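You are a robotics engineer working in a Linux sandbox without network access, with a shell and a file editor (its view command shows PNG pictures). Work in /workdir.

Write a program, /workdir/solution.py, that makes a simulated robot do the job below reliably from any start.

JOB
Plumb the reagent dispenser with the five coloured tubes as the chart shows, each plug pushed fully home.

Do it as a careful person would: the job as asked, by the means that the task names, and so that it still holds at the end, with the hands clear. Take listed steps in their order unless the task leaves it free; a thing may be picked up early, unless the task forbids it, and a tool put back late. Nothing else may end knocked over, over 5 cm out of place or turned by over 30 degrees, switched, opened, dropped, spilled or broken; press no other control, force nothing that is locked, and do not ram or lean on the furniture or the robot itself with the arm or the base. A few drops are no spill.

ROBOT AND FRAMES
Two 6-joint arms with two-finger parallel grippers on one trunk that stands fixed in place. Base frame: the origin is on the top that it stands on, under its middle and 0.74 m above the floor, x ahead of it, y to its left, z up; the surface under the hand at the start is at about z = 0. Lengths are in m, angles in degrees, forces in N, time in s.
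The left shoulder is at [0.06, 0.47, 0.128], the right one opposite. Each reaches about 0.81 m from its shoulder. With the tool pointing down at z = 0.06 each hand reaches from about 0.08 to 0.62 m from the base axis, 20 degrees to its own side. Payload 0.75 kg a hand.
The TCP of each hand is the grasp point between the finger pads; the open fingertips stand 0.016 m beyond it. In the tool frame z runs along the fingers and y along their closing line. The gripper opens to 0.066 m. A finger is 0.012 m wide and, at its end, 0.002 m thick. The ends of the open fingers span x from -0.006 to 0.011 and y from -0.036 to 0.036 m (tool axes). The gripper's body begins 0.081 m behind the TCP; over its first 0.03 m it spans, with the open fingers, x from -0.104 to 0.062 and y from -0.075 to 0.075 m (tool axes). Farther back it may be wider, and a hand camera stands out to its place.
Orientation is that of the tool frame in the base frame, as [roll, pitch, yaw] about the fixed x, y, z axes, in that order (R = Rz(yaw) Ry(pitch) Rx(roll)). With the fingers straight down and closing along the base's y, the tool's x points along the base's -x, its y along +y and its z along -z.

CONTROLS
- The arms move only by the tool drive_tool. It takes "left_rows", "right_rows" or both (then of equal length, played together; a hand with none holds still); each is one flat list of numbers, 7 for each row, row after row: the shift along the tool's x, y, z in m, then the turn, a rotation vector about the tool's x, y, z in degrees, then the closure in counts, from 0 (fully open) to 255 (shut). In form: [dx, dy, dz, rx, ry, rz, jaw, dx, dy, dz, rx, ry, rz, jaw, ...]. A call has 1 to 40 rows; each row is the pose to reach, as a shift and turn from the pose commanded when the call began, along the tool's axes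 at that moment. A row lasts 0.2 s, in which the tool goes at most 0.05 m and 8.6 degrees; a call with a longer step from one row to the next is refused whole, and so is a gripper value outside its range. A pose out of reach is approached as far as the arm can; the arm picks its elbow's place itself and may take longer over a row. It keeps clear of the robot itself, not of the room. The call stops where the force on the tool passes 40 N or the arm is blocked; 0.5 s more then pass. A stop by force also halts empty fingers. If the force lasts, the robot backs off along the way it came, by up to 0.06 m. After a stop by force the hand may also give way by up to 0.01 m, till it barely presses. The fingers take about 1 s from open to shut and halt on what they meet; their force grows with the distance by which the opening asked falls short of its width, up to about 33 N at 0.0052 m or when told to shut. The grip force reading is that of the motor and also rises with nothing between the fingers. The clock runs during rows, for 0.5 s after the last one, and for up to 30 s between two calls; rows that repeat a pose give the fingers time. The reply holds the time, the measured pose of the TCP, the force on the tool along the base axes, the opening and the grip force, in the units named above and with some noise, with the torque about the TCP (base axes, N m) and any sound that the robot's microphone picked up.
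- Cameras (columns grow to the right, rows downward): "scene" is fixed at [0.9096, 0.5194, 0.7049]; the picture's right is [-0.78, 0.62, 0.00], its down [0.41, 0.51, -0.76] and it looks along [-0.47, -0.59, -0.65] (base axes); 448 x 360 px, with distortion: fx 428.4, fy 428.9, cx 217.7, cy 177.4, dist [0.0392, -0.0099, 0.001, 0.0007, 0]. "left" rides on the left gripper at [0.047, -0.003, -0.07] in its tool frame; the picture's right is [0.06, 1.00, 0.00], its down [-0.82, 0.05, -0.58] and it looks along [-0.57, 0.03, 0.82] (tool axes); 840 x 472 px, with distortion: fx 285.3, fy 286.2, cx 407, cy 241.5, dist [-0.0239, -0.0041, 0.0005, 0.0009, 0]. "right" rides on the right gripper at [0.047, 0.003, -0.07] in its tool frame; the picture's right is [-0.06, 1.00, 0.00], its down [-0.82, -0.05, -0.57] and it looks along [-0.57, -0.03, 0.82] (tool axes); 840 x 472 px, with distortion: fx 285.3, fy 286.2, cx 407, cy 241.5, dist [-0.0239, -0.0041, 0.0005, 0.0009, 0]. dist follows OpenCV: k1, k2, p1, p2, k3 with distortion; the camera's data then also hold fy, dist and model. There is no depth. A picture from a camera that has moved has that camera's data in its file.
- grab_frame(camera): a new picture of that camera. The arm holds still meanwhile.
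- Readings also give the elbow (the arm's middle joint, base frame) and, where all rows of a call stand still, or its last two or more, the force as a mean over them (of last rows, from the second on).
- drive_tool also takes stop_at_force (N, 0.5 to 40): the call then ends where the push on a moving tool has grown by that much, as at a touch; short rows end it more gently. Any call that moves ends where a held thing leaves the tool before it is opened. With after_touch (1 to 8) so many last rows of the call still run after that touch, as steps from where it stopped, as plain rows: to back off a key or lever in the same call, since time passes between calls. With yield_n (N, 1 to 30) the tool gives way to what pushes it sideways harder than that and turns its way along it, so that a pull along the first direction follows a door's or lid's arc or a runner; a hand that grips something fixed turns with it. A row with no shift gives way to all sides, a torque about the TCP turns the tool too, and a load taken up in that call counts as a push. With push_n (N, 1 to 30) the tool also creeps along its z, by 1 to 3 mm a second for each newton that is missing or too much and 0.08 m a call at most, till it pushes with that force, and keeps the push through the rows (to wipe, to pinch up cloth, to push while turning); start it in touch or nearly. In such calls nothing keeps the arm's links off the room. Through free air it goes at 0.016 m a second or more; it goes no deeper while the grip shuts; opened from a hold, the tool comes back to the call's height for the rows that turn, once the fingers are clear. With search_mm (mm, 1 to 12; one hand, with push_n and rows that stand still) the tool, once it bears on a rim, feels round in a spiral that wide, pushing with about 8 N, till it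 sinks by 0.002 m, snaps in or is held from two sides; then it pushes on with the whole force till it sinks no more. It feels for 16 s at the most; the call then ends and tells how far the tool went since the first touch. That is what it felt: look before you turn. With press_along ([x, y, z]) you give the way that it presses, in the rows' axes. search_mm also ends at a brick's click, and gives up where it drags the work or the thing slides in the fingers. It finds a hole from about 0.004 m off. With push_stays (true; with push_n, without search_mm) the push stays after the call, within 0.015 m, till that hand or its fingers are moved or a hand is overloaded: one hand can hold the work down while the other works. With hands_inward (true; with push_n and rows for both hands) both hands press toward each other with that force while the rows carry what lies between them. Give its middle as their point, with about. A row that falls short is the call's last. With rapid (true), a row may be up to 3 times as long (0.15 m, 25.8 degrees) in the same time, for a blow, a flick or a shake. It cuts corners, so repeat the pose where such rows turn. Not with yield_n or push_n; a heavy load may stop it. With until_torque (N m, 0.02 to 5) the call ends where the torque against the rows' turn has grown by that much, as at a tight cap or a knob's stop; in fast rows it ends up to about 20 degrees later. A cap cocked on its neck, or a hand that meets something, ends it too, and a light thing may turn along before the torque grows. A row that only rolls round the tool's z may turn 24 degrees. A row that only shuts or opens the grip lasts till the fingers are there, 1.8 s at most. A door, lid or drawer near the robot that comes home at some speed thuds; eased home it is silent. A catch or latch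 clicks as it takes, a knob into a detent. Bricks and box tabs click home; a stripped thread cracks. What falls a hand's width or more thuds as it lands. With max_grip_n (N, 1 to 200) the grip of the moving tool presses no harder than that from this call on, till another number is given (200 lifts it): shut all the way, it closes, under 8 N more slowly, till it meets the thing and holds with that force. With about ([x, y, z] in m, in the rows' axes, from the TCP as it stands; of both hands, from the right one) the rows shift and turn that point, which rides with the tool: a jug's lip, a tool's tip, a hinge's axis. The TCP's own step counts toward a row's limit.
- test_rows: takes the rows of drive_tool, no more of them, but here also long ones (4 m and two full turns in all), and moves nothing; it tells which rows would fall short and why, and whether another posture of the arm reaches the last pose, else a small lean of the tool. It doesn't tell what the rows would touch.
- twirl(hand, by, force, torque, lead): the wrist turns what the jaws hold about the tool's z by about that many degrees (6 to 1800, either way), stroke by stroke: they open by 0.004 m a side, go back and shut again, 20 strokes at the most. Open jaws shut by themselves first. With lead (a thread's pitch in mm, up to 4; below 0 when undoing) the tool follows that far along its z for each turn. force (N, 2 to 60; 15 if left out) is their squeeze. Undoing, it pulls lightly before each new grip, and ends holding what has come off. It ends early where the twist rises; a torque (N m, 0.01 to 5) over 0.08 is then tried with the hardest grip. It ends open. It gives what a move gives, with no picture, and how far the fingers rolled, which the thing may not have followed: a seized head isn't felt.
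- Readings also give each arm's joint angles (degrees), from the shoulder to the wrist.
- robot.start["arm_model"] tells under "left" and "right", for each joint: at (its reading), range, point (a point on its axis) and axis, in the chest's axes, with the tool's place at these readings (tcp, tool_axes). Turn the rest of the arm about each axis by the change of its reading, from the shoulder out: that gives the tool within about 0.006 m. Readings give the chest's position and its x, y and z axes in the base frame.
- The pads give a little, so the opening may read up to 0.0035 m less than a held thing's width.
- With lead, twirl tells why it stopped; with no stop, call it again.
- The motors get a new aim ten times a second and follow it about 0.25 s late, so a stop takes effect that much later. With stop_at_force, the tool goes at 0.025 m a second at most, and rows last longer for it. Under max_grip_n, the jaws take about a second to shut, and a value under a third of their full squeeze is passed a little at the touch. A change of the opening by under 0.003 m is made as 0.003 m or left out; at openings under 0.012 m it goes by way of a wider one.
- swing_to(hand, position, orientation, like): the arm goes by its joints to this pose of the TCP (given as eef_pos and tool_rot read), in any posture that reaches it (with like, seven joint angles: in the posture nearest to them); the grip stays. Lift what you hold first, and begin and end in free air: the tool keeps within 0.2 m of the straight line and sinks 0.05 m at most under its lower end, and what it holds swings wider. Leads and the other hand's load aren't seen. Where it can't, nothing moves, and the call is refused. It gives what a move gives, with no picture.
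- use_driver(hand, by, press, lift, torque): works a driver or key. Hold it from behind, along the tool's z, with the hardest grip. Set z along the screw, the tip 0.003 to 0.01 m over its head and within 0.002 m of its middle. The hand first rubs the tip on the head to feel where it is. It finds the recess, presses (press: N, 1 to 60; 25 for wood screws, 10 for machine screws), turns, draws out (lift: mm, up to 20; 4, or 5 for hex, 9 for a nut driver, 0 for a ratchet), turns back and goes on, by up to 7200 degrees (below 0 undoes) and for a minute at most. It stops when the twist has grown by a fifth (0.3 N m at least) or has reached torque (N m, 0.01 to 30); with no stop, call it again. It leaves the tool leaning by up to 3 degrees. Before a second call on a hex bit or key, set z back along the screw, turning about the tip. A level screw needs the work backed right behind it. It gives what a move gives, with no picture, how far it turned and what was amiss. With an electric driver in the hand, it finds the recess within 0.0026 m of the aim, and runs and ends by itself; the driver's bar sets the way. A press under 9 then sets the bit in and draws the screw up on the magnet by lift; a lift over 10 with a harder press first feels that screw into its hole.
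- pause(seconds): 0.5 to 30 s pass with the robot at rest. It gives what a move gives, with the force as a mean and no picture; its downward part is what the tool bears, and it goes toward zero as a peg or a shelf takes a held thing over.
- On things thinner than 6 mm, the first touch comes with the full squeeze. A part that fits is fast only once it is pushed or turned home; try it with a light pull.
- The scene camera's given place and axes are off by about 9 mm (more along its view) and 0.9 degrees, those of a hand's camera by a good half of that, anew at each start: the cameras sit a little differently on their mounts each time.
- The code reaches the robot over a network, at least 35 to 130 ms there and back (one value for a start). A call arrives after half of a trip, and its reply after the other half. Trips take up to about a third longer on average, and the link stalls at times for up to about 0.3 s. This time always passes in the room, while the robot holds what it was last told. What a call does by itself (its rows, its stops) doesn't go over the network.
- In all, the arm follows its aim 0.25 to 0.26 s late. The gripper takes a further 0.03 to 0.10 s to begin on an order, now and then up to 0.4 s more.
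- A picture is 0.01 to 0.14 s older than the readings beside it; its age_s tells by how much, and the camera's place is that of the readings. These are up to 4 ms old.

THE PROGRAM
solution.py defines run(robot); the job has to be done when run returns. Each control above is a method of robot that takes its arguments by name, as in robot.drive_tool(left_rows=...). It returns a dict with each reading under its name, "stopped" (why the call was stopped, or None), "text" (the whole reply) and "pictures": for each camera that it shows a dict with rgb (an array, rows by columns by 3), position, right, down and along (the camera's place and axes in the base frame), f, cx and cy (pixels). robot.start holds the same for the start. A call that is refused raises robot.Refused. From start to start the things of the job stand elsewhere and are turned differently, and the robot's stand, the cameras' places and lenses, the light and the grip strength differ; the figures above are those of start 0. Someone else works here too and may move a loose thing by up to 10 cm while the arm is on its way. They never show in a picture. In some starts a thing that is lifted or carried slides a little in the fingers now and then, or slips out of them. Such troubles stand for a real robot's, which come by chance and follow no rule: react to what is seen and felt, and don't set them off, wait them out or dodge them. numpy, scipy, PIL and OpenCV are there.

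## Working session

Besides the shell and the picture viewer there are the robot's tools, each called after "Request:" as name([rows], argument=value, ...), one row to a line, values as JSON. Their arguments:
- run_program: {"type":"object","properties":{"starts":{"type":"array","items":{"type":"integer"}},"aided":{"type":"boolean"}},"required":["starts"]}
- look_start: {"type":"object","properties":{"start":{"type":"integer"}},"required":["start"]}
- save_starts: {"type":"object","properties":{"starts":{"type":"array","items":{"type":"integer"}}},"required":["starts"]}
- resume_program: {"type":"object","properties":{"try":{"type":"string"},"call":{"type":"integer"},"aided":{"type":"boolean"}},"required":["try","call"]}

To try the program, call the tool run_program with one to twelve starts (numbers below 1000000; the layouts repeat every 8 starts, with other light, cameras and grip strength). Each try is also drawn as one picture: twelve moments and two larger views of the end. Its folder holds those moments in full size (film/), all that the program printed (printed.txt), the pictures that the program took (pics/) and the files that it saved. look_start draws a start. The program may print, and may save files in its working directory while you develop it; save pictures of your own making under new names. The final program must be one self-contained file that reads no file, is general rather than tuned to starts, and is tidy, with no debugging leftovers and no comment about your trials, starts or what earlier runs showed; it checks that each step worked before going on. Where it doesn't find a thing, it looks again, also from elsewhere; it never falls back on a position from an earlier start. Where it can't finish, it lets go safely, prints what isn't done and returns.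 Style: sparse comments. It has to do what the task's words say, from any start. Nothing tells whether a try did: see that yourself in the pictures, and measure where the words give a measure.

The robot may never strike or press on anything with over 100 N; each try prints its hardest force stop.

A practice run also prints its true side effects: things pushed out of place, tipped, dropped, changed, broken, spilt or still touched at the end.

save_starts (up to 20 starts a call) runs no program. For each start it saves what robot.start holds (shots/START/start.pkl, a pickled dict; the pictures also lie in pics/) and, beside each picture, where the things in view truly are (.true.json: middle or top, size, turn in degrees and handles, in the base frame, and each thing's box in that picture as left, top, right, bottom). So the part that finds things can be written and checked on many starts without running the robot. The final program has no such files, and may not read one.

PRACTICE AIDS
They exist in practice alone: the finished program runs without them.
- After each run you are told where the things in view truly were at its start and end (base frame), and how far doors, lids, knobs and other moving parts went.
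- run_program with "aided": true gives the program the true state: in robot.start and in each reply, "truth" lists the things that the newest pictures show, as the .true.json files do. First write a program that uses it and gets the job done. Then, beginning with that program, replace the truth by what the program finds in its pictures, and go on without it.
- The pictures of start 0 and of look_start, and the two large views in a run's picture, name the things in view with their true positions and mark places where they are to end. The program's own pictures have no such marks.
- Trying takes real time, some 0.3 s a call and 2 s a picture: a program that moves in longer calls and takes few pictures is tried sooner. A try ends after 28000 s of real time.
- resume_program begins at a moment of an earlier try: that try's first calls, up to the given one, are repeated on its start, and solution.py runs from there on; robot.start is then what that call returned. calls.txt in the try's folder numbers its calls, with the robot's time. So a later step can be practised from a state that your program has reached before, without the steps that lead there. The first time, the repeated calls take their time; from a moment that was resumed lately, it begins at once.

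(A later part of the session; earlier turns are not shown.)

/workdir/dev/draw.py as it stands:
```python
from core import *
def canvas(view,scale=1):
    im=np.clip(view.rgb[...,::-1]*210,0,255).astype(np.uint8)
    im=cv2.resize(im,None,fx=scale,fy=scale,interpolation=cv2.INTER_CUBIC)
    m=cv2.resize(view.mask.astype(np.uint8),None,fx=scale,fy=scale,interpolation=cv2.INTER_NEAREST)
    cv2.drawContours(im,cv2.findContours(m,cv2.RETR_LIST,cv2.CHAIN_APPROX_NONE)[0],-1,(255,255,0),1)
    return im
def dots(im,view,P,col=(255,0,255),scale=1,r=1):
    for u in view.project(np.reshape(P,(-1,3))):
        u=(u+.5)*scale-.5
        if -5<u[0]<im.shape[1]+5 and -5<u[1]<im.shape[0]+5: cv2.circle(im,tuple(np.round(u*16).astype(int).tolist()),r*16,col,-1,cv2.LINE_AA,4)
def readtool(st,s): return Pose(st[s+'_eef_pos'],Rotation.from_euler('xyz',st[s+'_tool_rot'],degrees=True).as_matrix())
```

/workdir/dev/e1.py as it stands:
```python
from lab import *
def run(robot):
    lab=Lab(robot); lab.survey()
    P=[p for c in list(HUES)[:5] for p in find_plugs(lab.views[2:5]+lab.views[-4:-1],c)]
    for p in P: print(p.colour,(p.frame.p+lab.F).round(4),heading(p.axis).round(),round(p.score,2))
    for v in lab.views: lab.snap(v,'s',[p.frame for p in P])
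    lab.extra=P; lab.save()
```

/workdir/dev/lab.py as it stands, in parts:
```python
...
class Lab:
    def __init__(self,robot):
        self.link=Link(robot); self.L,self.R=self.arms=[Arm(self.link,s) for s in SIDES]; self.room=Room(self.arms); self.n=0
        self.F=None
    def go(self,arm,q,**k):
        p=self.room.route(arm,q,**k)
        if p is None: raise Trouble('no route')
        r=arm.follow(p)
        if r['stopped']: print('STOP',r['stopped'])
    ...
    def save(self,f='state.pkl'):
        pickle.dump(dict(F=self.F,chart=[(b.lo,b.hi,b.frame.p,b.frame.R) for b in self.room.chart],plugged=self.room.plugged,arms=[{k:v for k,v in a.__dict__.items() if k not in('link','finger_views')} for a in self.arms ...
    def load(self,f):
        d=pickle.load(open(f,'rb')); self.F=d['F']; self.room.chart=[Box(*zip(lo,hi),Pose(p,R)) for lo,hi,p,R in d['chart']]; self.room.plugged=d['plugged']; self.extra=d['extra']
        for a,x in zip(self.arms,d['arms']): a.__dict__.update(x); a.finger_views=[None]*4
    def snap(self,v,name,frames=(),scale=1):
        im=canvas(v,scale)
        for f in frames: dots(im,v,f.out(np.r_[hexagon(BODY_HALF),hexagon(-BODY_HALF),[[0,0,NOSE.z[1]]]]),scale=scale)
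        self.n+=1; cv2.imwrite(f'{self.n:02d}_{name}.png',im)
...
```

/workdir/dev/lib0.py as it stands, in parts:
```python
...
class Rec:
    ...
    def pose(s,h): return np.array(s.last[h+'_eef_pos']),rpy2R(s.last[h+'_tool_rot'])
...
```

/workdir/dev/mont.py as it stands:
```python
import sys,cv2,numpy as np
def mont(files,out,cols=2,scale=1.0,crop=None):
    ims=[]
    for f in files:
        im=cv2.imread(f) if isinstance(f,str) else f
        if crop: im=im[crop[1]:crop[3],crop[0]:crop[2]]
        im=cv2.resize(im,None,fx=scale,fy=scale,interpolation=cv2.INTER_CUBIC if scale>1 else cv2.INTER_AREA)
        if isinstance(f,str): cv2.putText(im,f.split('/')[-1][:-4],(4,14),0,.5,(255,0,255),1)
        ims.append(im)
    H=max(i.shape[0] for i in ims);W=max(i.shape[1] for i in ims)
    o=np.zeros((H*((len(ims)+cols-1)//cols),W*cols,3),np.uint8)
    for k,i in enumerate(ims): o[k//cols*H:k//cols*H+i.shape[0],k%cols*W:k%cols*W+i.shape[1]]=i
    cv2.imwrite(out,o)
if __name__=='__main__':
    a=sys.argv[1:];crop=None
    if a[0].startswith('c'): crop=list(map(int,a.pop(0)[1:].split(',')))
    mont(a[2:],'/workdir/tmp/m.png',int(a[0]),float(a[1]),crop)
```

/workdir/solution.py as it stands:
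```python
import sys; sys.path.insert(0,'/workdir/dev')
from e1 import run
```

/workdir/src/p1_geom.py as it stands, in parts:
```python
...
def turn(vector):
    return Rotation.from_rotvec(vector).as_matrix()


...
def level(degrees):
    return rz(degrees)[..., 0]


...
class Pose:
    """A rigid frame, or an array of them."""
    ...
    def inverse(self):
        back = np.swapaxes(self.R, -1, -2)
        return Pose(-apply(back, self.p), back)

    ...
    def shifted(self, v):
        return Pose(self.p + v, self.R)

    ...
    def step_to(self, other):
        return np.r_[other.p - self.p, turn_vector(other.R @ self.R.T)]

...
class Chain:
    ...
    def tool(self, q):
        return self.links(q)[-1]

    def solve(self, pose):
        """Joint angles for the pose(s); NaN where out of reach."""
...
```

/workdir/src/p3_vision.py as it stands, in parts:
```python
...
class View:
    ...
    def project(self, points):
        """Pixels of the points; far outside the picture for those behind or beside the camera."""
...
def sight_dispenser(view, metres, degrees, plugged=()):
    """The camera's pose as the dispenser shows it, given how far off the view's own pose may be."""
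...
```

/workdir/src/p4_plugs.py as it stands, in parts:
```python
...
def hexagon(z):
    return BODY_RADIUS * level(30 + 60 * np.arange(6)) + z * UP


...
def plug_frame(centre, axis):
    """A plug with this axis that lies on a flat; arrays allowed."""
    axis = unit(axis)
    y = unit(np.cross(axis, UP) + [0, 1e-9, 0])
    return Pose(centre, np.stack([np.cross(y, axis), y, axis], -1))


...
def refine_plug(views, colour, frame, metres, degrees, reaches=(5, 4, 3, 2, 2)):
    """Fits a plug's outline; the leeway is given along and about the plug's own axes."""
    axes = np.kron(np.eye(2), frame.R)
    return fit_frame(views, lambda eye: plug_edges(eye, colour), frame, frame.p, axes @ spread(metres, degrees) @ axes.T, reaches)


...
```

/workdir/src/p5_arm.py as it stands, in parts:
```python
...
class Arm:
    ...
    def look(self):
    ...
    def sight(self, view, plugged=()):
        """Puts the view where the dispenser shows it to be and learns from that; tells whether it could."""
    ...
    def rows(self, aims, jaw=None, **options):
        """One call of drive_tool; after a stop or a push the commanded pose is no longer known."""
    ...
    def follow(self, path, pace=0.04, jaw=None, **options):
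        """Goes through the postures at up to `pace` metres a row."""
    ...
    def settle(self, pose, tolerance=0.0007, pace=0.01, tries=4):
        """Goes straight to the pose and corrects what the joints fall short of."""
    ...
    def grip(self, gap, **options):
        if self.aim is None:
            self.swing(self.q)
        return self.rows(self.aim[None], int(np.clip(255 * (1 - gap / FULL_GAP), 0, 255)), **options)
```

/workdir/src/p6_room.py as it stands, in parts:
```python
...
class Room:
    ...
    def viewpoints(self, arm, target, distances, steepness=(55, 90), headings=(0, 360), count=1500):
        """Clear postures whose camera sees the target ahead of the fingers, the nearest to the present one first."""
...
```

Request:
run_program(starts=[1], aided=true)

```text
start 1: the program ran to its end; ended at 54 s after 30 calls; force stops 0; side effects: none; picture: runs/010_start1/film.png
truly, at the start (base frame, m): red tube middle [0.206, -0.223, 0.004]; red plug middle [0.25, -0.11, 0.007], turned -16.0 degrees; red plug middle [0.219, -0.098, 0.007], turned -13.0 degrees; yellow tube middle [0.262, 0.153, 0.003]; yellow plug middle [0.252, 0.033, 0.007], turned -48.0 degrees; yellow plug middle [0.219, 0.048, 0.007], turned -128.0 degrees; blue tube middle [0.327, 0.291, 0.003]; blue plug middle [0.333, 0.202, 0.007], turned -93.0 degrees; blue plug middle [0.298, 0.207, 0.007], turned -144.0 degrees; green tube middle [0.268, 0.034, 0.003]; green plug middle [0.243, -0.032, 0.007], turned -37.0 degrees; green plug middle [0.207, -0.025, 0.007], turned -123.0 degrees; orange tube middle [0.279, -0.289, 0.003]; orange plug middle [0.322, -0.211, 0.007], turned -96.0 degrees; orange plug middle [0.296, -0.204, 0.007], turned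 -120.0 degrees; rinse bottle middle [0.125, -0.107, 0.064], turned 90.0 degrees
truly, at the end (base frame, m): red tube middle [0.206, -0.223, 0.004]; red plug middle [0.25, -0.11, 0.007], turned -16.0 degrees; red plug middle [0.219, -0.098, 0.007], turned -13.0 degrees; yellow tube middle [0.262, 0.153, 0.003]; yellow plug middle [0.252, 0.033, 0.007], turned -48.0 degrees; yellow plug middle [0.219, 0.048, 0.007], turned -128.0 degrees; blue tube middle [0.327, 0.291, 0.003]; green tube middle [0.268, 0.034, 0.003]; green plug middle [0.243, -0.032, 0.007], turned -37.0 degrees; green plug middle [0.207, -0.025, 0.007], turned -123.0 degrees; orange tube middle [0.279, -0.289, 0.003]; orange plug middle [0.322, -0.211, 0.007], turned -96.0 degrees; orange plug middle [0.296, -0.204, 0.007], turned -120.0 degrees; buffer bottle middle [0.125, -0.243, 0.064], turned 90.0 degrees; dye bottle middle [0.125, -0.175, 0.064], turned 90.0 degrees
found [-0.004 -0.034  0.   ] 2.0 20.59099
left 0 True [23.6 15.8 -5.7] [ 1.5  -2.15 -1.51]
left 1 True [ 3.  -1.4 -2.1] [ 0.25 -0.34  0.15]
left 2 True [-1.2 -1.3  0.2] [ 0.29 -0.37 -0.05]
left 3 True [ 0.3 -0.8  0.2] [ 0.28 -0.04 -0.  ]
left 4 True [-0.1  0.2 -0.2] [ 0.04  0.03 -0.05]
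left 5 True [ 0.2  0.4 -0.5] [ 0.01 -0.02  0.1 ]
[ 0.18  0.03 -2.53 -0.69 -1.16] [0.058  0.4673 0.1276]
found [-0.016 -0.034 -0.   ] -2.0 28.72929
right 0 True [19.4 25.6 -1.6] [ 0.93 -0.99 -2.27]
right 1 True [-0.7 -0.3 -0.9] [-0.11 -0.15 -0.03]
right 2 True [-0.4  0.2 -0.4] [-0.1  -0.2   0.06]
right 3 True [-0.6 -0.5 -1.1] [-0.08 -0.21 -0.08]
right 4 True [-0.6 -0.8 -1. ] [-0.05 -0.25 -0.05]
right 5 True [ 0.  -0.3 -0.2] [-0.16  0.01  0.06]
[ 0.42 -0.07 -0.42 -2.36  0.94] [ 0.0489 -0.4685  0.1281]
red [ 0.2188 -0.099   0.0073] 80.0 2.36
red [ 0.2487 -0.1111  0.0093] 74.0 2.36
orange [ 0.2878 -0.2013  0.0214] 74.0 1.6
orange [ 0.3214 -0.2121  0.0079] 71.0 1.44
yellow [0.2197 0.0487 0.0073] -115.0 3.75
yellow [0.2519 0.0339 0.0073] -116.0 3.5
yellow [ 0.1356 -0.1816  0.1127] -117.0 1.71
yellow [ 0.1285 -0.1871  0.1146] -156.0 1.05
green [ 0.2077 -0.0244  0.007 ] -101.0 2.81
green [ 0.2428 -0.0312  0.0075] -100.0 2.46
blue [0.3334 0.2026 0.0073] -99.0 1.83
blue [ 0.1425 -0.1045  0.1178] -55.0 1.64
blue [0.2984 0.2075 0.0068] -98.0 1.61
```

```bash
cd /workdir; tail -3 runs/010_start1/calls.txt | cut -c1-200; cat >> dev/lab.py <<'EOF'
PAD=np.array([.0025,0,.0125])
def grip_pose(theta,s=-.001,flip=False,z=.0125):
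    R=ry(-theta)@(rz(180) if flip else np.eye(3)); return Pose(np.array([0,0,s])-R@[.0025,0,z],R)
def brief(r,a):
    s=a.side; return f"t={r['time']} stop={r['stopped']} F={r[s+'_wrist_force']} w={r[s+'_width']} g={r[s+'_finger_force']} "+' '.join(l for l in r['text'].split('\n') if not l.startswith(('left_','right_','chest','time')))
def crop(v,P,frames=(),half=90,scale=3):
    im=canvas(v,scale)
    for f in frames: dots(im,v,f.out(np.r_[hexagon(BODY_HALF),hexagon(-BODY_HALF),[[0,0,NOSE.z[1]]]]),scale=scale)
    u=(v.project(P)*scale).astype(int).clip(0,[im.shape[1],im.shape[0]]); h=half*scale
    return cv2.copyMakeBorder(im,h,h,h,h,0)[u[1]:u[1]+2*h,u[0]:u[0]+2*h].copy()
EOF
cat > dev/e2.py <<'EOF'
from lab import *
import mont
def run(robot):
    lab=Lab(robot); lab.load('/workdir/runs/010_start1/state.pkl'); a,o=lab.L,lab.R; ims=[]
    P=[p for p in lab.extra if p.colour=='green'][1]; G=grip_pose(53); F=plug_frame(P.frame.p,P.axis*[1,1,0])
    lab.go(o,lab.room.viewpoints(o,F.p+[0,0,.02],(.16,.2),(25,40),(90,130),6000)[0])
    a.grip(.028); lab.go(a,a.chain.solve((F@G).shifted(.03*UP))); a.settle((F@G).shifted(.03*UP))
    v=a.look(); f=refine_plug([v],'green',F,.003,(5,4,8),(8,6,4,3,2,2)); print('pre',(F.step_to(f.frame)*[1e3,1e3,1e3,57,57,57]).round(1),f.share); ims.append(crop(v,F.p,[f.frame])); lab.snap(v,'pre')
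    F=plug_frame(f.frame.p,f.frame.R[:,2]*[1,1,0])
    a.settle((F@G).shifted(.008*UP)); v=a.look(); f=refine_plug([v],'green',F,.003,(5,4,8)); print('low',(F.step_to(f.frame)*[1e3,1e3,1e3,57,57,57]).round(1),f.share); ims.append(crop(v,F.p,[f.frame]))
    a.settle(F@G,tries=2); print(((F@G).step_to(a.tool)*[1e3,1e3,1e3,57,57,57]).round(1))
    ims.append(crop(o.look(),F.p,half=45,scale=6))
    print(brief(a.grip(0),a)); v=a.look(); ims.append(crop(v,F.p)); ims.append(crop(o.look(),F.p,half=45,scale=6))
    for h in (.02,.06):
        a.settle((F@G).shifted(h*UP),tries=1); print(brief(lab.link.readings,a)); v=a.look(); H=a.tool@G.inverse()
        f=refine_plug([v],'green',H,.002,(8,8,25)); print('held',(Pose().step_to(H.inverse()@f.frame)*[1e3,1e3,1e3,57,57,57]).round(1),f.share); ims.append(crop(v,H.p,[f.frame])); w=o.look(); ims.append(crop(w,H.p,[f.frame],half=45,scale=6))
    lab.snap(w,'obs'); mont.mont(ims,'m.png',3,.9); lab.save()
EOF
sed -i 's/e1/e2/' solution.py
```

```text
28 50.2 s drive_tool
29 50.2 s grab_frame
30 54.0 s drive_tool
```

Request:
resume_program(try="010_start1", call=30, aided=true)

```text
start 1: the program crashed; ended at 54 s after 0 calls; force stops 0; side effects: none; picture: runs/011_start1/film.png
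truly, at the start (base frame, m): red tube middle [0.206, -0.223, 0.004]; red plug middle [0.25, -0.11, 0.007], turned -16.0 degrees; red plug middle [0.219, -0.098, 0.007], turned -13.0 degrees; yellow tube middle [0.262, 0.153, 0.003]; yellow plug middle [0.252, 0.033, 0.007], turned -48.0 degrees; yellow plug middle [0.219, 0.048, 0.007], turned -128.0 degrees; blue tube middle [0.327, 0.291, 0.003]; blue plug middle [0.333, 0.202, 0.007], turned -93.0 degrees; blue plug middle [0.298, 0.207, 0.007], turned -144.0 degrees; green tube middle [0.268, 0.034, 0.003]; green plug middle [0.243, -0.032, 0.007], turned -37.0 degrees; green plug middle [0.207, -0.025, 0.007], turned -123.0 degrees; orange tube middle [0.279, -0.289, 0.003]; orange plug middle [0.322, -0.211, 0.007], turned -96.0 degrees; orange plug middle [0.296, -0.204, 0.007], turned -120.0 degrees; rinse bottle middle [0.125, -0.107, 0.064], turned 90.0 degrees
truly, at the end (base frame, m): red tube middle [0.206, -0.223, 0.004]; red plug middle [0.25, -0.11, 0.007], turned -16.0 degrees; yellow tube middle [0.262, 0.153, 0.003]; yellow plug middle [0.252, 0.033, 0.007], turned -48.0 degrees; yellow plug middle [0.219, 0.048, 0.007], turned -128.0 degrees; blue tube middle [0.327, 0.291, 0.003]; blue plug middle [0.333, 0.202, 0.007], turned -93.0 degrees; blue plug middle [0.298, 0.207, 0.007], turned -144.0 degrees; green tube middle [0.268, 0.034, 0.003]; green plug middle [0.243, -0.032, 0.007], turned -37.0 degrees; orange tube middle [0.279, -0.289, 0.003]; orange plug middle [0.322, -0.211, 0.007], turned -96.0 degrees; orange plug middle [0.296, -0.204, 0.007], turned -120.0 degrees; buffer bottle middle [0.125, -0.243, 0.064], turned 90.0 degrees
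Traceback (most recent call last):
  File "/workdir/dev/e2.py", line 4, in run
    lab=Lab(robot); lab.load('/workdir/runs/010_start1/state.pkl'); a,o=lab.L,lab.R; ims=[]
  File "/workdir/dev/lab.py", line 4, in __init__
    self.link=Link(robot); self.L,self.R=self.arms=[Arm(self.link,s) for s in SIDES]; self.room=Room(self.arms); self.n=0
                                                    ~~~^^^^^^^^^^^^^
  File "/workdir/src/p5_arm.py", line 37, in __init__
    first = View(link.robot.start["pictures"][side])
                 ~~~~~~~~~~~~~~~~~~~~~~~~~~~~^^^^^^
KeyError: 'left'
```

```bash
cd /workdir; python3 - <<'EOF'
s=open('dev/lab.py').read()
s=s.replace("    def __init__(self,robot):\n","    def __init__(self,robot,shot=1):\n        if 'left' not in robot.start['pictures'] or 'arm_model' not in robot.start:\n            z=pickle.load(open(f'/workdir/shots/{shot}/start.pkl','rb')); robot.start['pictures']=z['pictures']; robot.start['arm_model']=z['arm_model']\n")
open('dev/lab.py','w').write(s)
EOF
```

```text
(no output)
```

Request:
resume_program(try="010_start1", call=30, aided=true)

```text
start 1: the program ran to its end; ended at 74 s after 19 calls; force stops 0; side effects: plumb green tube a is still touched; picture: runs/012_start1/film.png
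truly, at the start (base frame, m): red tube middle [0.206, -0.223, 0.004]; red plug middle [0.25, -0.11, 0.007], turned -16.0 degrees; red plug middle [0.219, -0.098, 0.007], turned -13.0 degrees; yellow tube middle [0.262, 0.153, 0.003]; yellow plug middle [0.252, 0.033, 0.007], turned -48.0 degrees; yellow plug middle [0.219, 0.048, 0.007], turned -128.0 degrees; blue tube middle [0.327, 0.291, 0.003]; blue plug middle [0.333, 0.202, 0.007], turned -93.0 degrees; blue plug middle [0.298, 0.207, 0.007], turned -144.0 degrees; green tube middle [0.268, 0.034, 0.003]; green plug middle [0.243, -0.032, 0.007], turned -37.0 degrees; green plug middle [0.207, -0.025, 0.007], turned -123.0 degrees; orange tube middle [0.279, -0.289, 0.003]; orange plug middle [0.322, -0.211, 0.007], turned -96.0 degrees; orange plug middle [0.296, -0.204, 0.007], turned -120.0 degrees; rinse bottle middle [0.125, -0.107, 0.064], turned 90.0 degrees
truly, at the end (base frame, m): red tube middle [0.206, -0.223, 0.004]; red plug middle [0.25, -0.11, 0.007], turned -16.0 degrees; red plug middle [0.219, -0.098, 0.007], turned -13.0 degrees; yellow tube middle [0.262, 0.153, 0.003]; yellow plug middle [0.252, 0.033, 0.007], turned -104.0 degrees; yellow plug middle [0.219, 0.048, 0.007], turned -128.0 degrees; blue tube middle [0.327, 0.291, 0.003]; blue plug middle [0.333, 0.202, 0.007], turned -93.0 degrees; blue plug middle [0.298, 0.207, 0.007], turned -144.0 degrees; green tube middle [0.269, 0.03, 0.028]; green plug middle [0.243, -0.032, 0.068], turned 89.0 degrees; green plug middle [0.208, -0.025, 0.008], turned -101.0 degrees; orange tube middle [0.279, -0.289, 0.003]; orange plug middle [0.322, -0.211, 0.007], turned -96.0 degrees; orange plug middle [0.296, -0.204, 0.007], turned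 -120.0 degrees; rinse bottle middle [0.125, -0.107, 0.064], turned 90.0 degrees
pre [-0.1  0.3  0.5  2.2 -0.1 -0.7] 1.0
low [ 0.1  0.4  0.2  1.6 -0.3 -0.2] 1.0
[ 0.5 -0.2 -1.  -0.1 -0.2 -0.1]
t=70.8 stop=None F=[-2.1, 1.7, 2.4] w=0.0148 g=26.1 left joints allow a turn about the tool's z of: [270.0, -70.0]
t=72.2 stop=None F=[0.0, 1.7, -3.8] w=0.0148 g=25.7 left joints allow a turn about the tool's z of: [280.0, -70.0]
held [ 0.3 -0.2  0.8 -0.5 -2.  -1.2] 0.8787878787878788
t=74.1 stop=None F=[0.1, 0.9, -3.4] w=0.0148 g=25.9 left joints allow a turn about the tool's z of: [290.0, -60.0]
held [ 0.2 -0.2  0.8 -0.6 -1.7 -1.2] 0.8787878787878788
```

View /workdir/runs/012_start1/m.png

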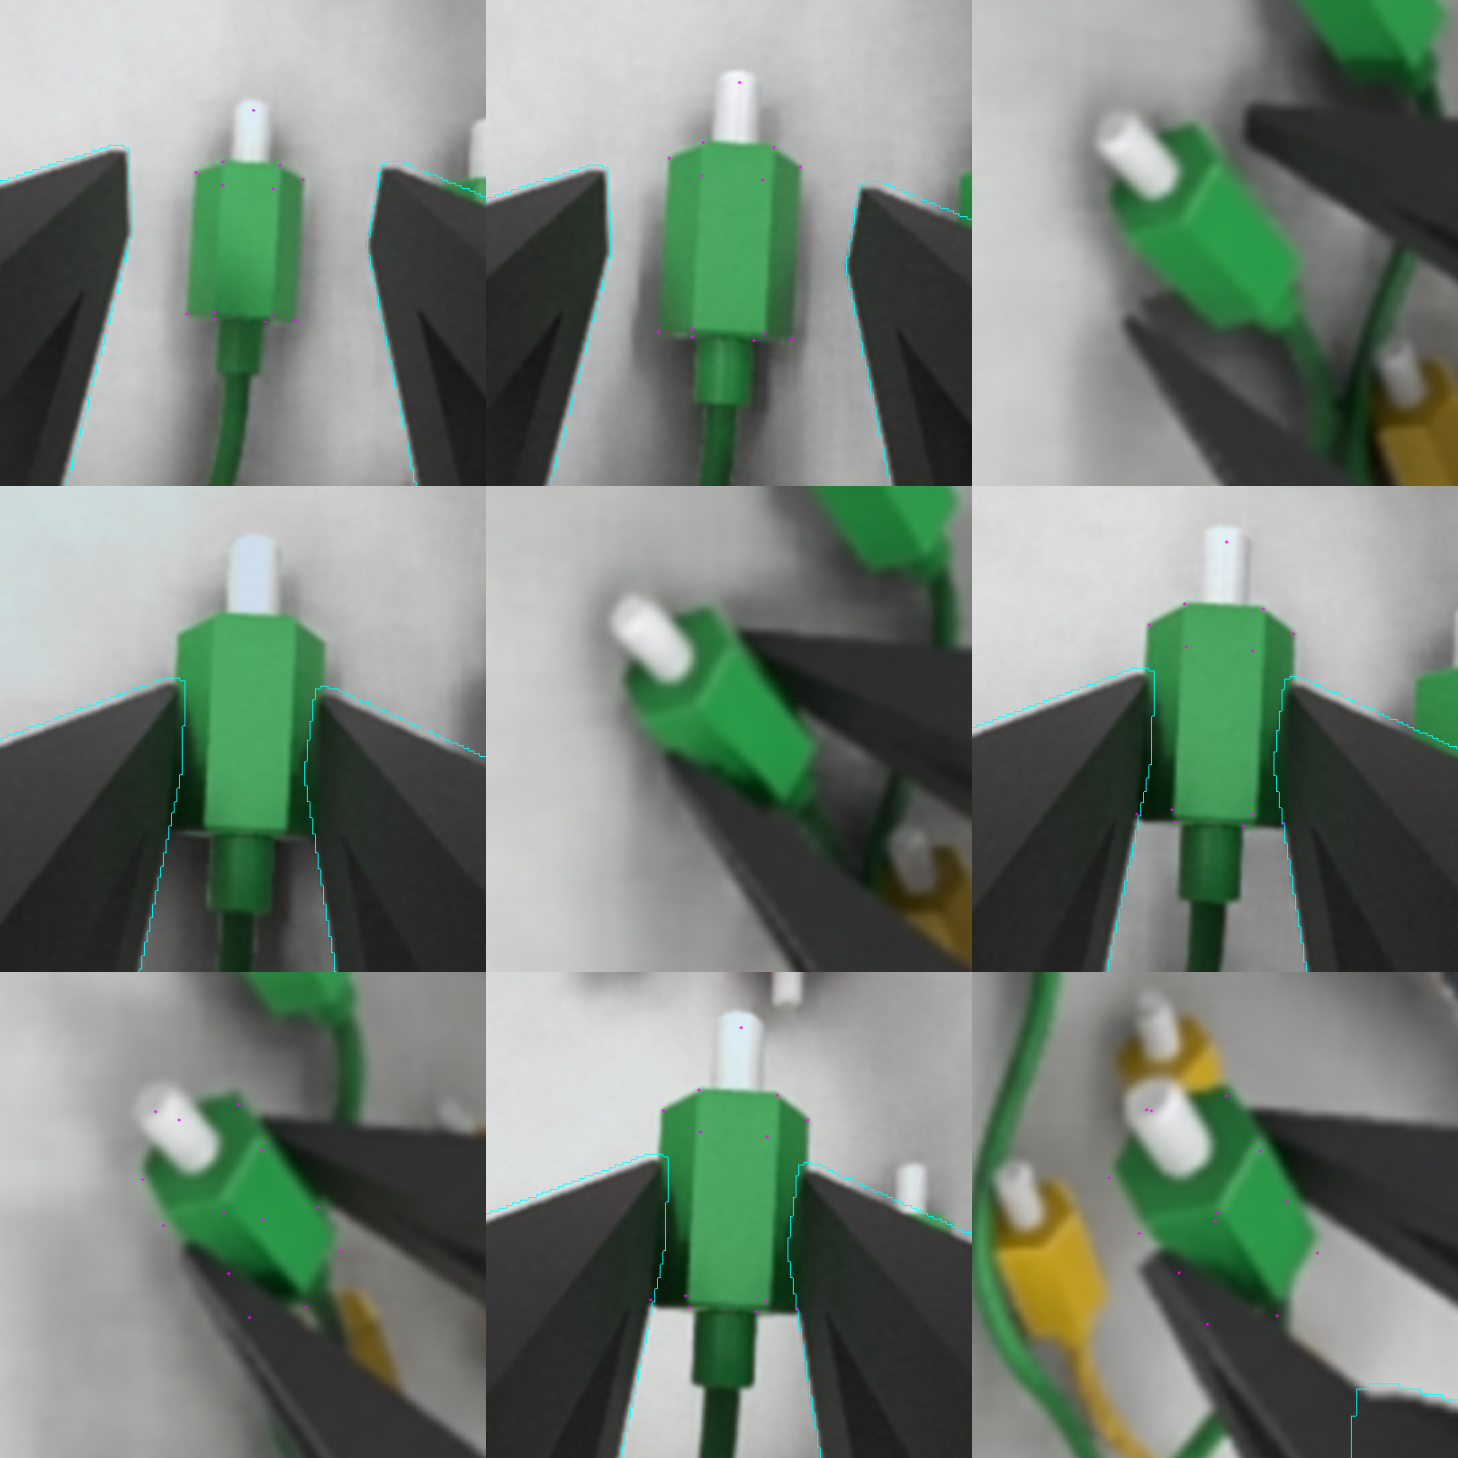

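```bash
cd /workdir; tail -1 runs/012_start1/calls.txt; cat >> dev/lab.py <<'EOF'
def seat_pose(port,h,height=0.):
    y,z=PORTS[port]; x=level(h); return Pose([0,y,z+BODY_HALF+height],np.c_[x,np.cross(-UP,x),-UP])
D6=np.array([1e3,1e3,1e3,57.3,57.3,57.3])
EOF
cat > dev/e3.py <<'EOF'
from lab import *
import mont
def run(robot):
    lab=Lab(robot); lab.load('/workdir/runs/012_start1/state.pkl'); a,o=lab.L,lab.R; ims=[]; G=grip_pose(53); port='valve OUT'; h=40
    top=np.r_[0,PORTS[port]]
    lab.go(a,a.chain.solve(seat_pose(port,h,.03)@G)); 
    lab.go(o,lab.room.viewpoints(o,top+[0,0,.01],(.15,.2),(20,35),(120,150),9000)[0])
    w=o.look(); print(o.sight(w)); lab.snap(w,'obs')
    for hv in (.018,.014):
        a.settle(seat_pose(port,h,hv)@G); v=a.look(); H=a.tool@G.inverse()
        f=refine_plug([v],'green',H,.002,(8,8,25)); inhand=v.pose.inverse()@f.frame; before=v.pose
        s=sight_dispenser(v,.002,.5); print('sight',s.found,round(s.share,2),(before.step_to(s.frame)*D6).round(1)); v.pose=s.frame; now=v.pose@inhand
        print('held',(Pose().step_to(H.inverse()@f.frame)*D6).round(1),f.share,'off',(seat_pose(port,h,hv).step_to(now)*D6).round(1))
        ims.append(crop(v,top,[now])); w=o.look(); o.sight(w); ims.append(crop(w,top,[now],half=45,scale=6)); lab.snap(v,'hover')
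        g=refine_plug([w,v],'green',now,.002,(5,5,8)); print('stereo',(now.step_to(g.frame)*D6).round(1))
        G=now.inverse()@a.tool
    a.settle(seat_pose(port,h,.013)@G); print('aim',((seat_pose(port,h,.013)@G).step_to(a.tool)*D6).round(1))
    lab.extra=G; lab.save(); mont.mont(ims,'m.png',2,1)
EOF
sed -i 's/e2/e3/' solution.py
```

```text
49 74.2 s grab_frame
```

Request:
resume_program(try="012_start1", call=49, aided=true)

```text
start 1: the program ran to its end; ended at 97 s after 15 calls; force stops 0; side effects: plumb green tube a is still touched; picture: runs/013_start1/film.png
truly, at the start (base frame, m): red tube middle [0.206, -0.223, 0.004]; red plug middle [0.25, -0.11, 0.007], turned -16.0 degrees; red plug middle [0.219, -0.098, 0.007], turned -13.0 degrees; yellow tube middle [0.262, 0.153, 0.003]; yellow plug middle [0.252, 0.033, 0.007], turned -48.0 degrees; yellow plug middle [0.219, 0.048, 0.007], turned -128.0 degrees; blue tube middle [0.327, 0.291, 0.003]; blue plug middle [0.333, 0.202, 0.007], turned -93.0 degrees; blue plug middle [0.298, 0.207, 0.007], turned -144.0 degrees; green tube middle [0.268, 0.034, 0.003]; green plug middle [0.243, -0.032, 0.007], turned -37.0 degrees; green plug middle [0.207, -0.025, 0.007], turned -123.0 degrees; orange tube middle [0.279, -0.289, 0.003]; orange plug middle [0.322, -0.211, 0.007], turned -96.0 degrees; orange plug middle [0.296, -0.204, 0.007], turned -120.0 degrees; rinse bottle middle [0.125, -0.107, 0.064], turned 90.0 degrees
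truly, at the end (base frame, m): red tube middle [0.206, -0.223, 0.004]; red plug middle [0.25, -0.11, 0.007], turned -16.0 degrees; red plug middle [0.219, -0.098, 0.007], turned -13.0 degrees; yellow tube middle [0.262, 0.154, 0.003]; yellow plug middle [0.252, 0.033, 0.007], turned -94.0 degrees; yellow plug middle [0.219, 0.048, 0.007], turned -121.0 degrees; blue tube middle [0.327, 0.291, 0.003]; green tube middle [0.08, 0.076, 0.129]; green plug middle [0.123, 0.085, 0.082], turned -142.0 degrees; green plug middle [0.083, 0.076, 0.039], turned -150.0 degrees; orange tube middle [0.279, -0.289, 0.003]; orange plug middle [0.322, -0.211, 0.007], turned -96.0 degrees; orange plug middle [0.296, -0.204, 0.007], turned -120.0 degrees; rinse bottle middle [0.125, -0.107, 0.064], turned 90.0 degrees; dye bottle middle [0.125, -0.175, 0.064], turned 90.0 degrees; buffer bottle middle [0.125, -0.243, 0.064], turned 90.0 degrees
True
sight 250 0.74 [ 0.4 -0.9  0.5  0.1 -0.3 -0.2]
held [ 2.   0.   0.1  1.2 -7.  -5.9] 0.8387096774193549 off [ 0.7  1.5 -0.  -3.5  6.   5.5]
stereo [ 0.   0.1 -0.3  3.6 -4.4 -7.9]
sight 246 0.74 [ 0.1 -0.6  0.5  0.1 -0.4 -0.2]
held [ 1.4 -0.3 -0.3 -0.6  2.   2.9] 0.7419354838709677 off [ 1.6  0.7  0.5  0.7 -2.2 -2.9]
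stereo [-1.2 -0.7 -0.9  3.  -3.1 -2.2]
aim [-0.3 -0.   0.5 -0.   0.2  0.1]
```

```bash
cd /workdir/runs/013_start1; tail -1 calls.txt; python3 ../../dev/mont.py 2 .85 01_obs.png 03_hover.png; python3 -c "
import cv2,numpy as np
a=cv2.imread('/workdir/tmp/m.png');b=cv2.imread('m.png');b=cv2.resize(b,None,fx=.8,fy=.8);o=np.zeros((a.shape[0]+b.shape[0],a.shape[1],3),np.uint8);o[:a.shape[0]]=a;o[a.shape[0]:,:b.shape[1]]=b;cv2.imwrite('/workdir/tmp/m.png',o)"
```

```text
64 97.1 s drive_tool
```

View /workdir/tmp/m.png

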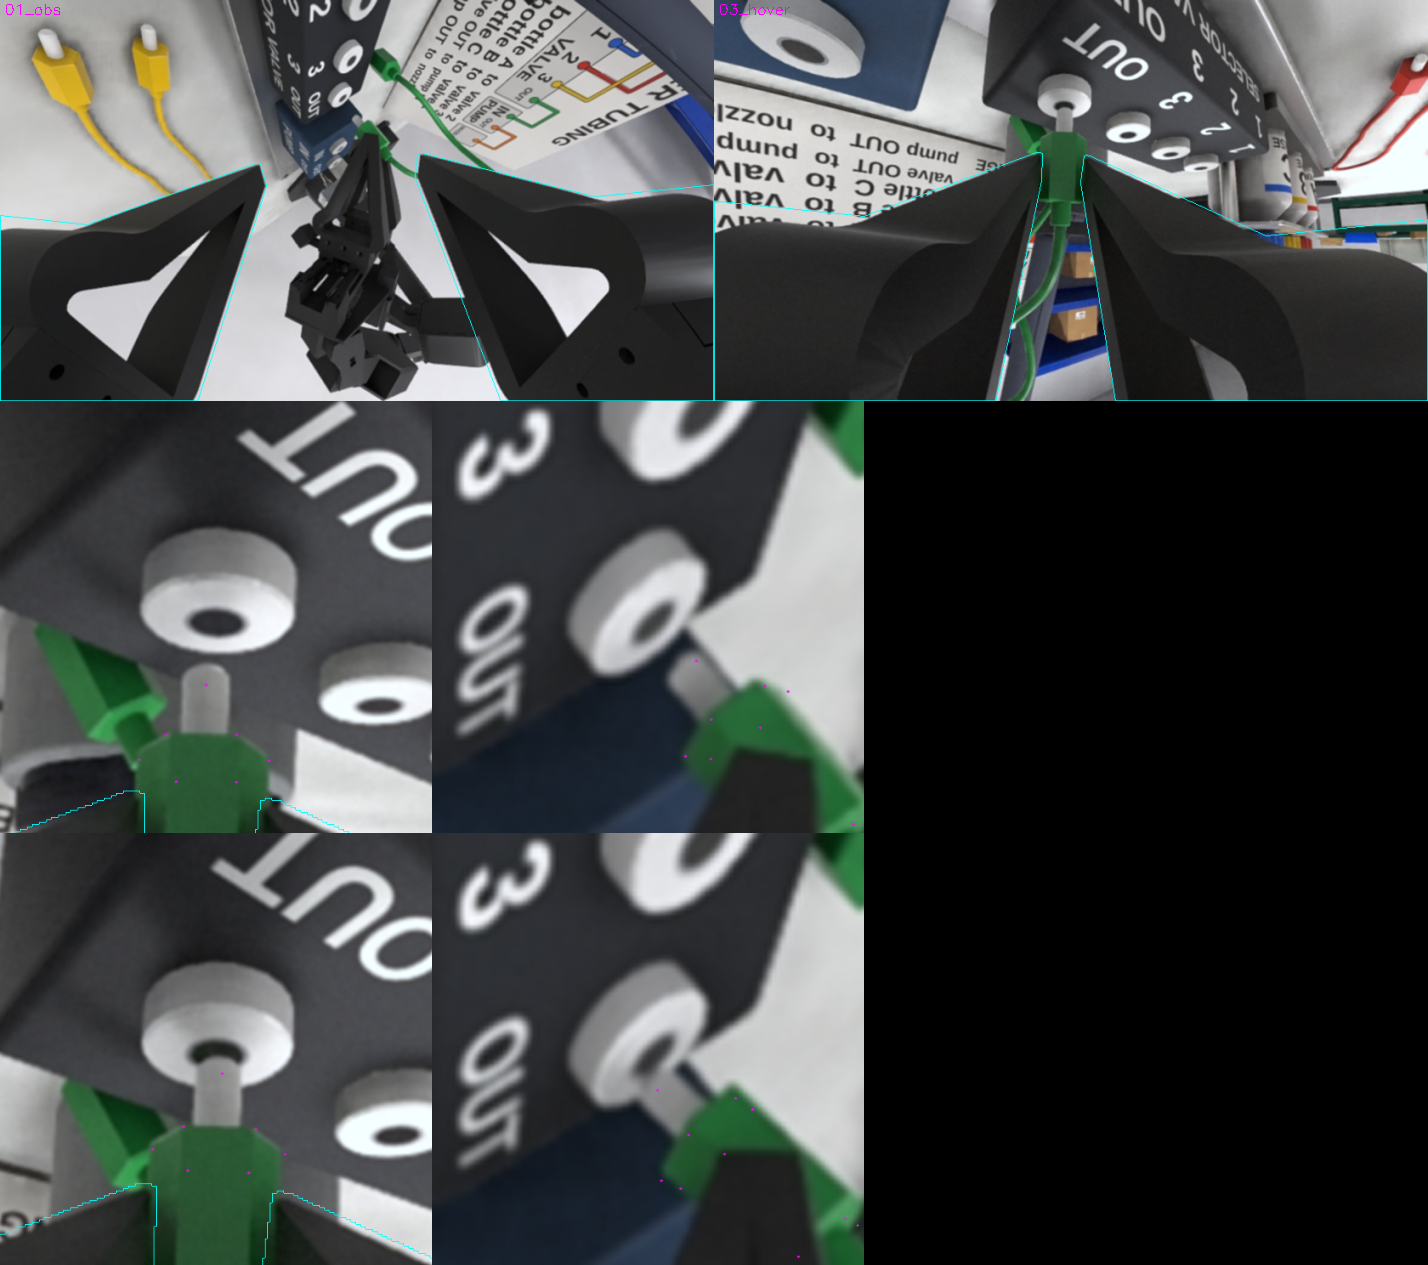

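```bash
cd /workdir/runs/013_start1; ls film; python3 -c "
import cv2;a=cv2.imread('film.png');print(a.shape)"
```

```text
00_50s.png
01_61s.png
02_61s.png
03_66s.png
04_72s.png
05_72s.png
06_82s.png
07_82s.png
08_89s.png
09_94s.png
10_94s.png
11_97s.png
(1000, 1280, 3)
```

View /workdir/runs/013_start1/film.png

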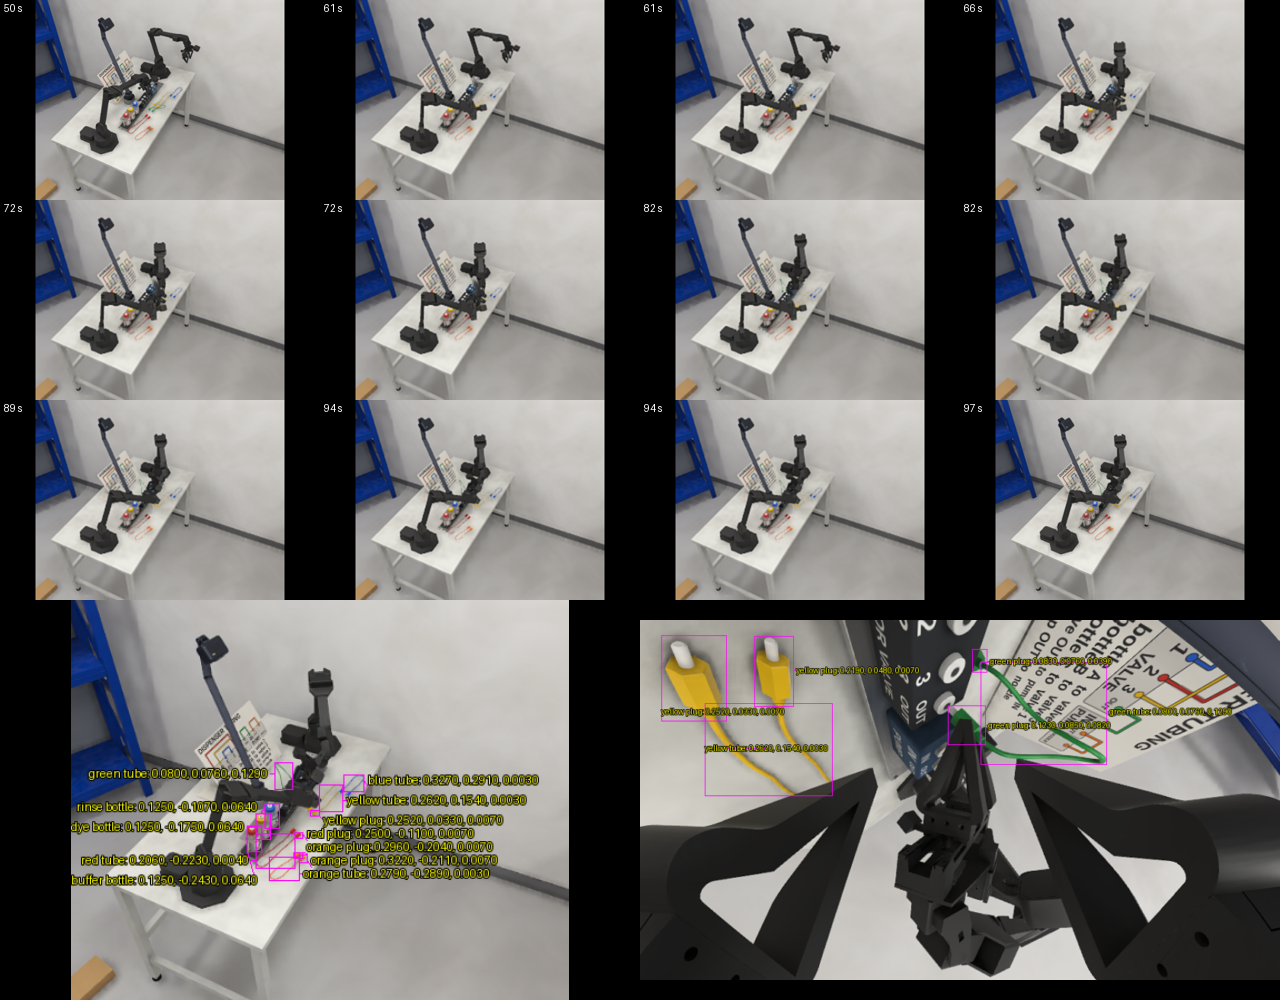

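```bash
cd /workdir; cat > dev/e4.py <<'EOF'
from lab import *
import mont
def run(robot):
    lab=Lab(robot); lab.load('/workdir/runs/013_start1/state.pkl'); a,o=lab.L,lab.R; ims=[]; port='valve OUT'; h=40; log=[]
    G=Pose([.0002,-.0002,.0008],turn(np.radians([-.6,-1.7,-1.2]))).inverse()@grip_pose(53)
    top=np.r_[0,PORTS[port]]
    a.settle(seat_pose(port,h,.016)@G); v=a.look(); before=v.pose; s=sight_dispenser(v,.002,.5); C=before@s.frame.inverse()
    seat=C@seat_pose(port,h)@G
    a.settle(seat.shifted(.014*UP))
    def rep(tag,r):
        print(tag,(seat.step_to(a.tool)*D6).round(1),brief(r,a)[:150],r['left_moment']); log.append((a.aim,a.q,r['left_wrist_force'],r['left_moment']))
    def pic(): ims.append(crop(a.look(),top,half=60,scale=3)); ims.append(crop(o.look(),top,half=45,scale=4))
    rep('hover',lab.link.readings); pic()
    q0=a.chain.solve(seat.shifted(.014*UP)); q1=a.chain.solve(seat.shifted(.010*UP))
    r=a.follow(q1[None],.002); rep('10',r); off=a.aim-q1
    for d in (7,4,0,-4,-8,-12,-16,-20,-26):
        r=a.rows(np.linspace(a.aim,a.chain.solve(seat.shifted(d*.001*UP))+off,4)[1:]); rep(d,r)
        if d in (4,-4,-12,-20,-26): pic()
        if r['stopped']: break
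    lab.extra=G; lab.save(); mont.mont(ims,'m.png',4,1); pickle.dump(log,open('log.pkl','wb'))
EOF
sed -i 's/e3/e4/' solution.py
```

```text
(no output)
```

Request:
resume_program(try="013_start1", call=64)

```text
start 1: the program ran to its end; ended at 116 s after 31 calls; force stops 0; side effects: plumb green tube a is still touched; picture: runs/014_start1/film.png
truly, at the start (base frame, m): red tube middle [0.206, -0.223, 0.004]; red plug middle [0.25, -0.11, 0.007], turned -16.0 degrees; red plug middle [0.219, -0.098, 0.007], turned -13.0 degrees; yellow tube middle [0.262, 0.153, 0.003]; yellow plug middle [0.252, 0.033, 0.007], turned -48.0 degrees; yellow plug middle [0.219, 0.048, 0.007], turned -128.0 degrees; blue tube middle [0.327, 0.291, 0.003]; blue plug middle [0.333, 0.202, 0.007], turned -93.0 degrees; blue plug middle [0.298, 0.207, 0.007], turned -144.0 degrees; green tube middle [0.268, 0.034, 0.003]; green plug middle [0.243, -0.032, 0.007], turned -37.0 degrees; green plug middle [0.207, -0.025, 0.007], turned -123.0 degrees; orange tube middle [0.279, -0.289, 0.003]; orange plug middle [0.322, -0.211, 0.007], turned -96.0 degrees; orange plug middle [0.296, -0.204, 0.007], turned -120.0 degrees; rinse bottle middle [0.125, -0.107, 0.064], turned 90.0 degrees
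truly, at the end (base frame, m): red tube middle [0.206, -0.223, 0.004]; red plug middle [0.25, -0.11, 0.007], turned -16.0 degrees; red plug middle [0.219, -0.098, 0.007], turned -13.0 degrees; yellow tube middle [0.262, 0.154, 0.003]; yellow plug middle [0.252, 0.033, 0.007], turned -94.0 degrees; yellow plug middle [0.219, 0.048, 0.007], turned -121.0 degrees; blue tube middle [0.327, 0.291, 0.003]; green tube middle [0.09, 0.082, 0.128]; green plug middle [0.125, 0.086, 0.07], turned -140.0 degrees; green plug middle [0.083, 0.076, 0.041], turned -152.0 degrees; orange tube middle [0.279, -0.289, 0.003]; orange plug middle [0.322, -0.211, 0.007], turned -96.0 degrees; orange plug middle [0.296, -0.204, 0.007], turned -120.0 degrees; rinse bottle middle [0.125, -0.107, 0.064], turned 90.0 degrees; dye bottle middle [0.125, -0.175, 0.064], turned 90.0 degrees; buffer bottle middle [0.125, -0.243, 0.064], turned 90.0 degrees
hover [-0.6 -0.6 13.7  0.  -0.  -0.1] t=103.4 stop=None F=[-1.4, 2.2, -1.6] w=0.0148 g=26.3 left joints allow a turn about the tool's z of: [50.0, -290.0] [-0.02, -0.14, 0.02]
10 [ 0.  -1.  10.8  0.2 -0.1 -0. ] t=104.5 stop=None F=[0.0, -1.4, 1.8] w=0.0148 g=25.8 left joints allow a turn about the tool's z of: [50.0, -290.0] [0.08, 0.03, -0.08]
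7 [-0.8 -1.1  9.6 -0.   0.1 -0.1] t=105.7 stop=None F=[-0.2, -1.6, 3.7] w=0.0148 g=25.9 left joints allow a turn about the tool's z of: [50.0, -290.0] [0.07, 0.1, -0.04]
4 [-0.6 -1.   7.8 -0.1  0.2 -0.2] t=106.8 stop=None F=[0.1, 2.5, 6.7] w=0.0148 g=25.8 left joints allow a turn about the tool's z of: [50.0, -290.0] [0.14, 0.11, -0.07]
0 [-0.6 -0.8  5.9 -0.2  0.3 -0.1] t=108.2 stop=None F=[1.6, 2.2, 9.9] w=0.0148 g=25.9 left joints allow a turn about the tool's z of: [50.0, -290.0] [0.18, 0.14, -0.13]
-4 [-0.7 -0.6  4.5 -0.5  0.5 -0.1] t=109.3 stop=None F=[-0.5, 6.1, 15.0] w=0.0148 g=26.4 left joints allow a turn about the tool's z of: [50.0, -290.0] [0.3, 0.02, -0.04]
-8 [-0.6 -0.5  0.2 -0.8  0.6 -0.2] t=110.6 stop=None F=[0.6, 5.6, 16.1] w=0.0148 g=26.1 left joints allow a turn about the tool's z of: [50.0, -300.0] heard: snap [0.21, 0.08, -0.13]
-12 [-0.6 -0.4 -0.  -1.2  0.7 -0.3] t=111.8 stop=None F=[-0.3, 10.7, 21.0] w=0.0148 g=26.2 left joints allow a turn about the tool's z of: [50.0, -300.0] [0.32, -0.04, 0.03]
-16 [-0.9 -0.6 -0.3 -1.6  0.9 -0.4] t=113.1 stop=None F=[-1.8, 15.3, 25.7] w=0.0148 g=26.1 left joints allow a turn about the tool's z of: [50.0, -300.0] [0.32, 0.0, 0.03]
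-20 [-1.2 -1.  -1.6 -1.9  1.1 -0.4] t=114.3 stop=None F=[-3.6, 17.3, 29.1] w=0.0148 g=26.0 left joints allow a turn about the tool's z of: [50.0, -300.0] [0.31, 0.1, 0.06]
-26 [-2.2 -1.7 -5.5 -2.3  1.5 -0.7] t=115.6 stop=None F=[-2.8, 18.3, 31.2] w=0.0148 g=26.8 left joints allow a turn about the tool's z of: [40.0, -300.0] [0.18, 0.24, -0.2]
```

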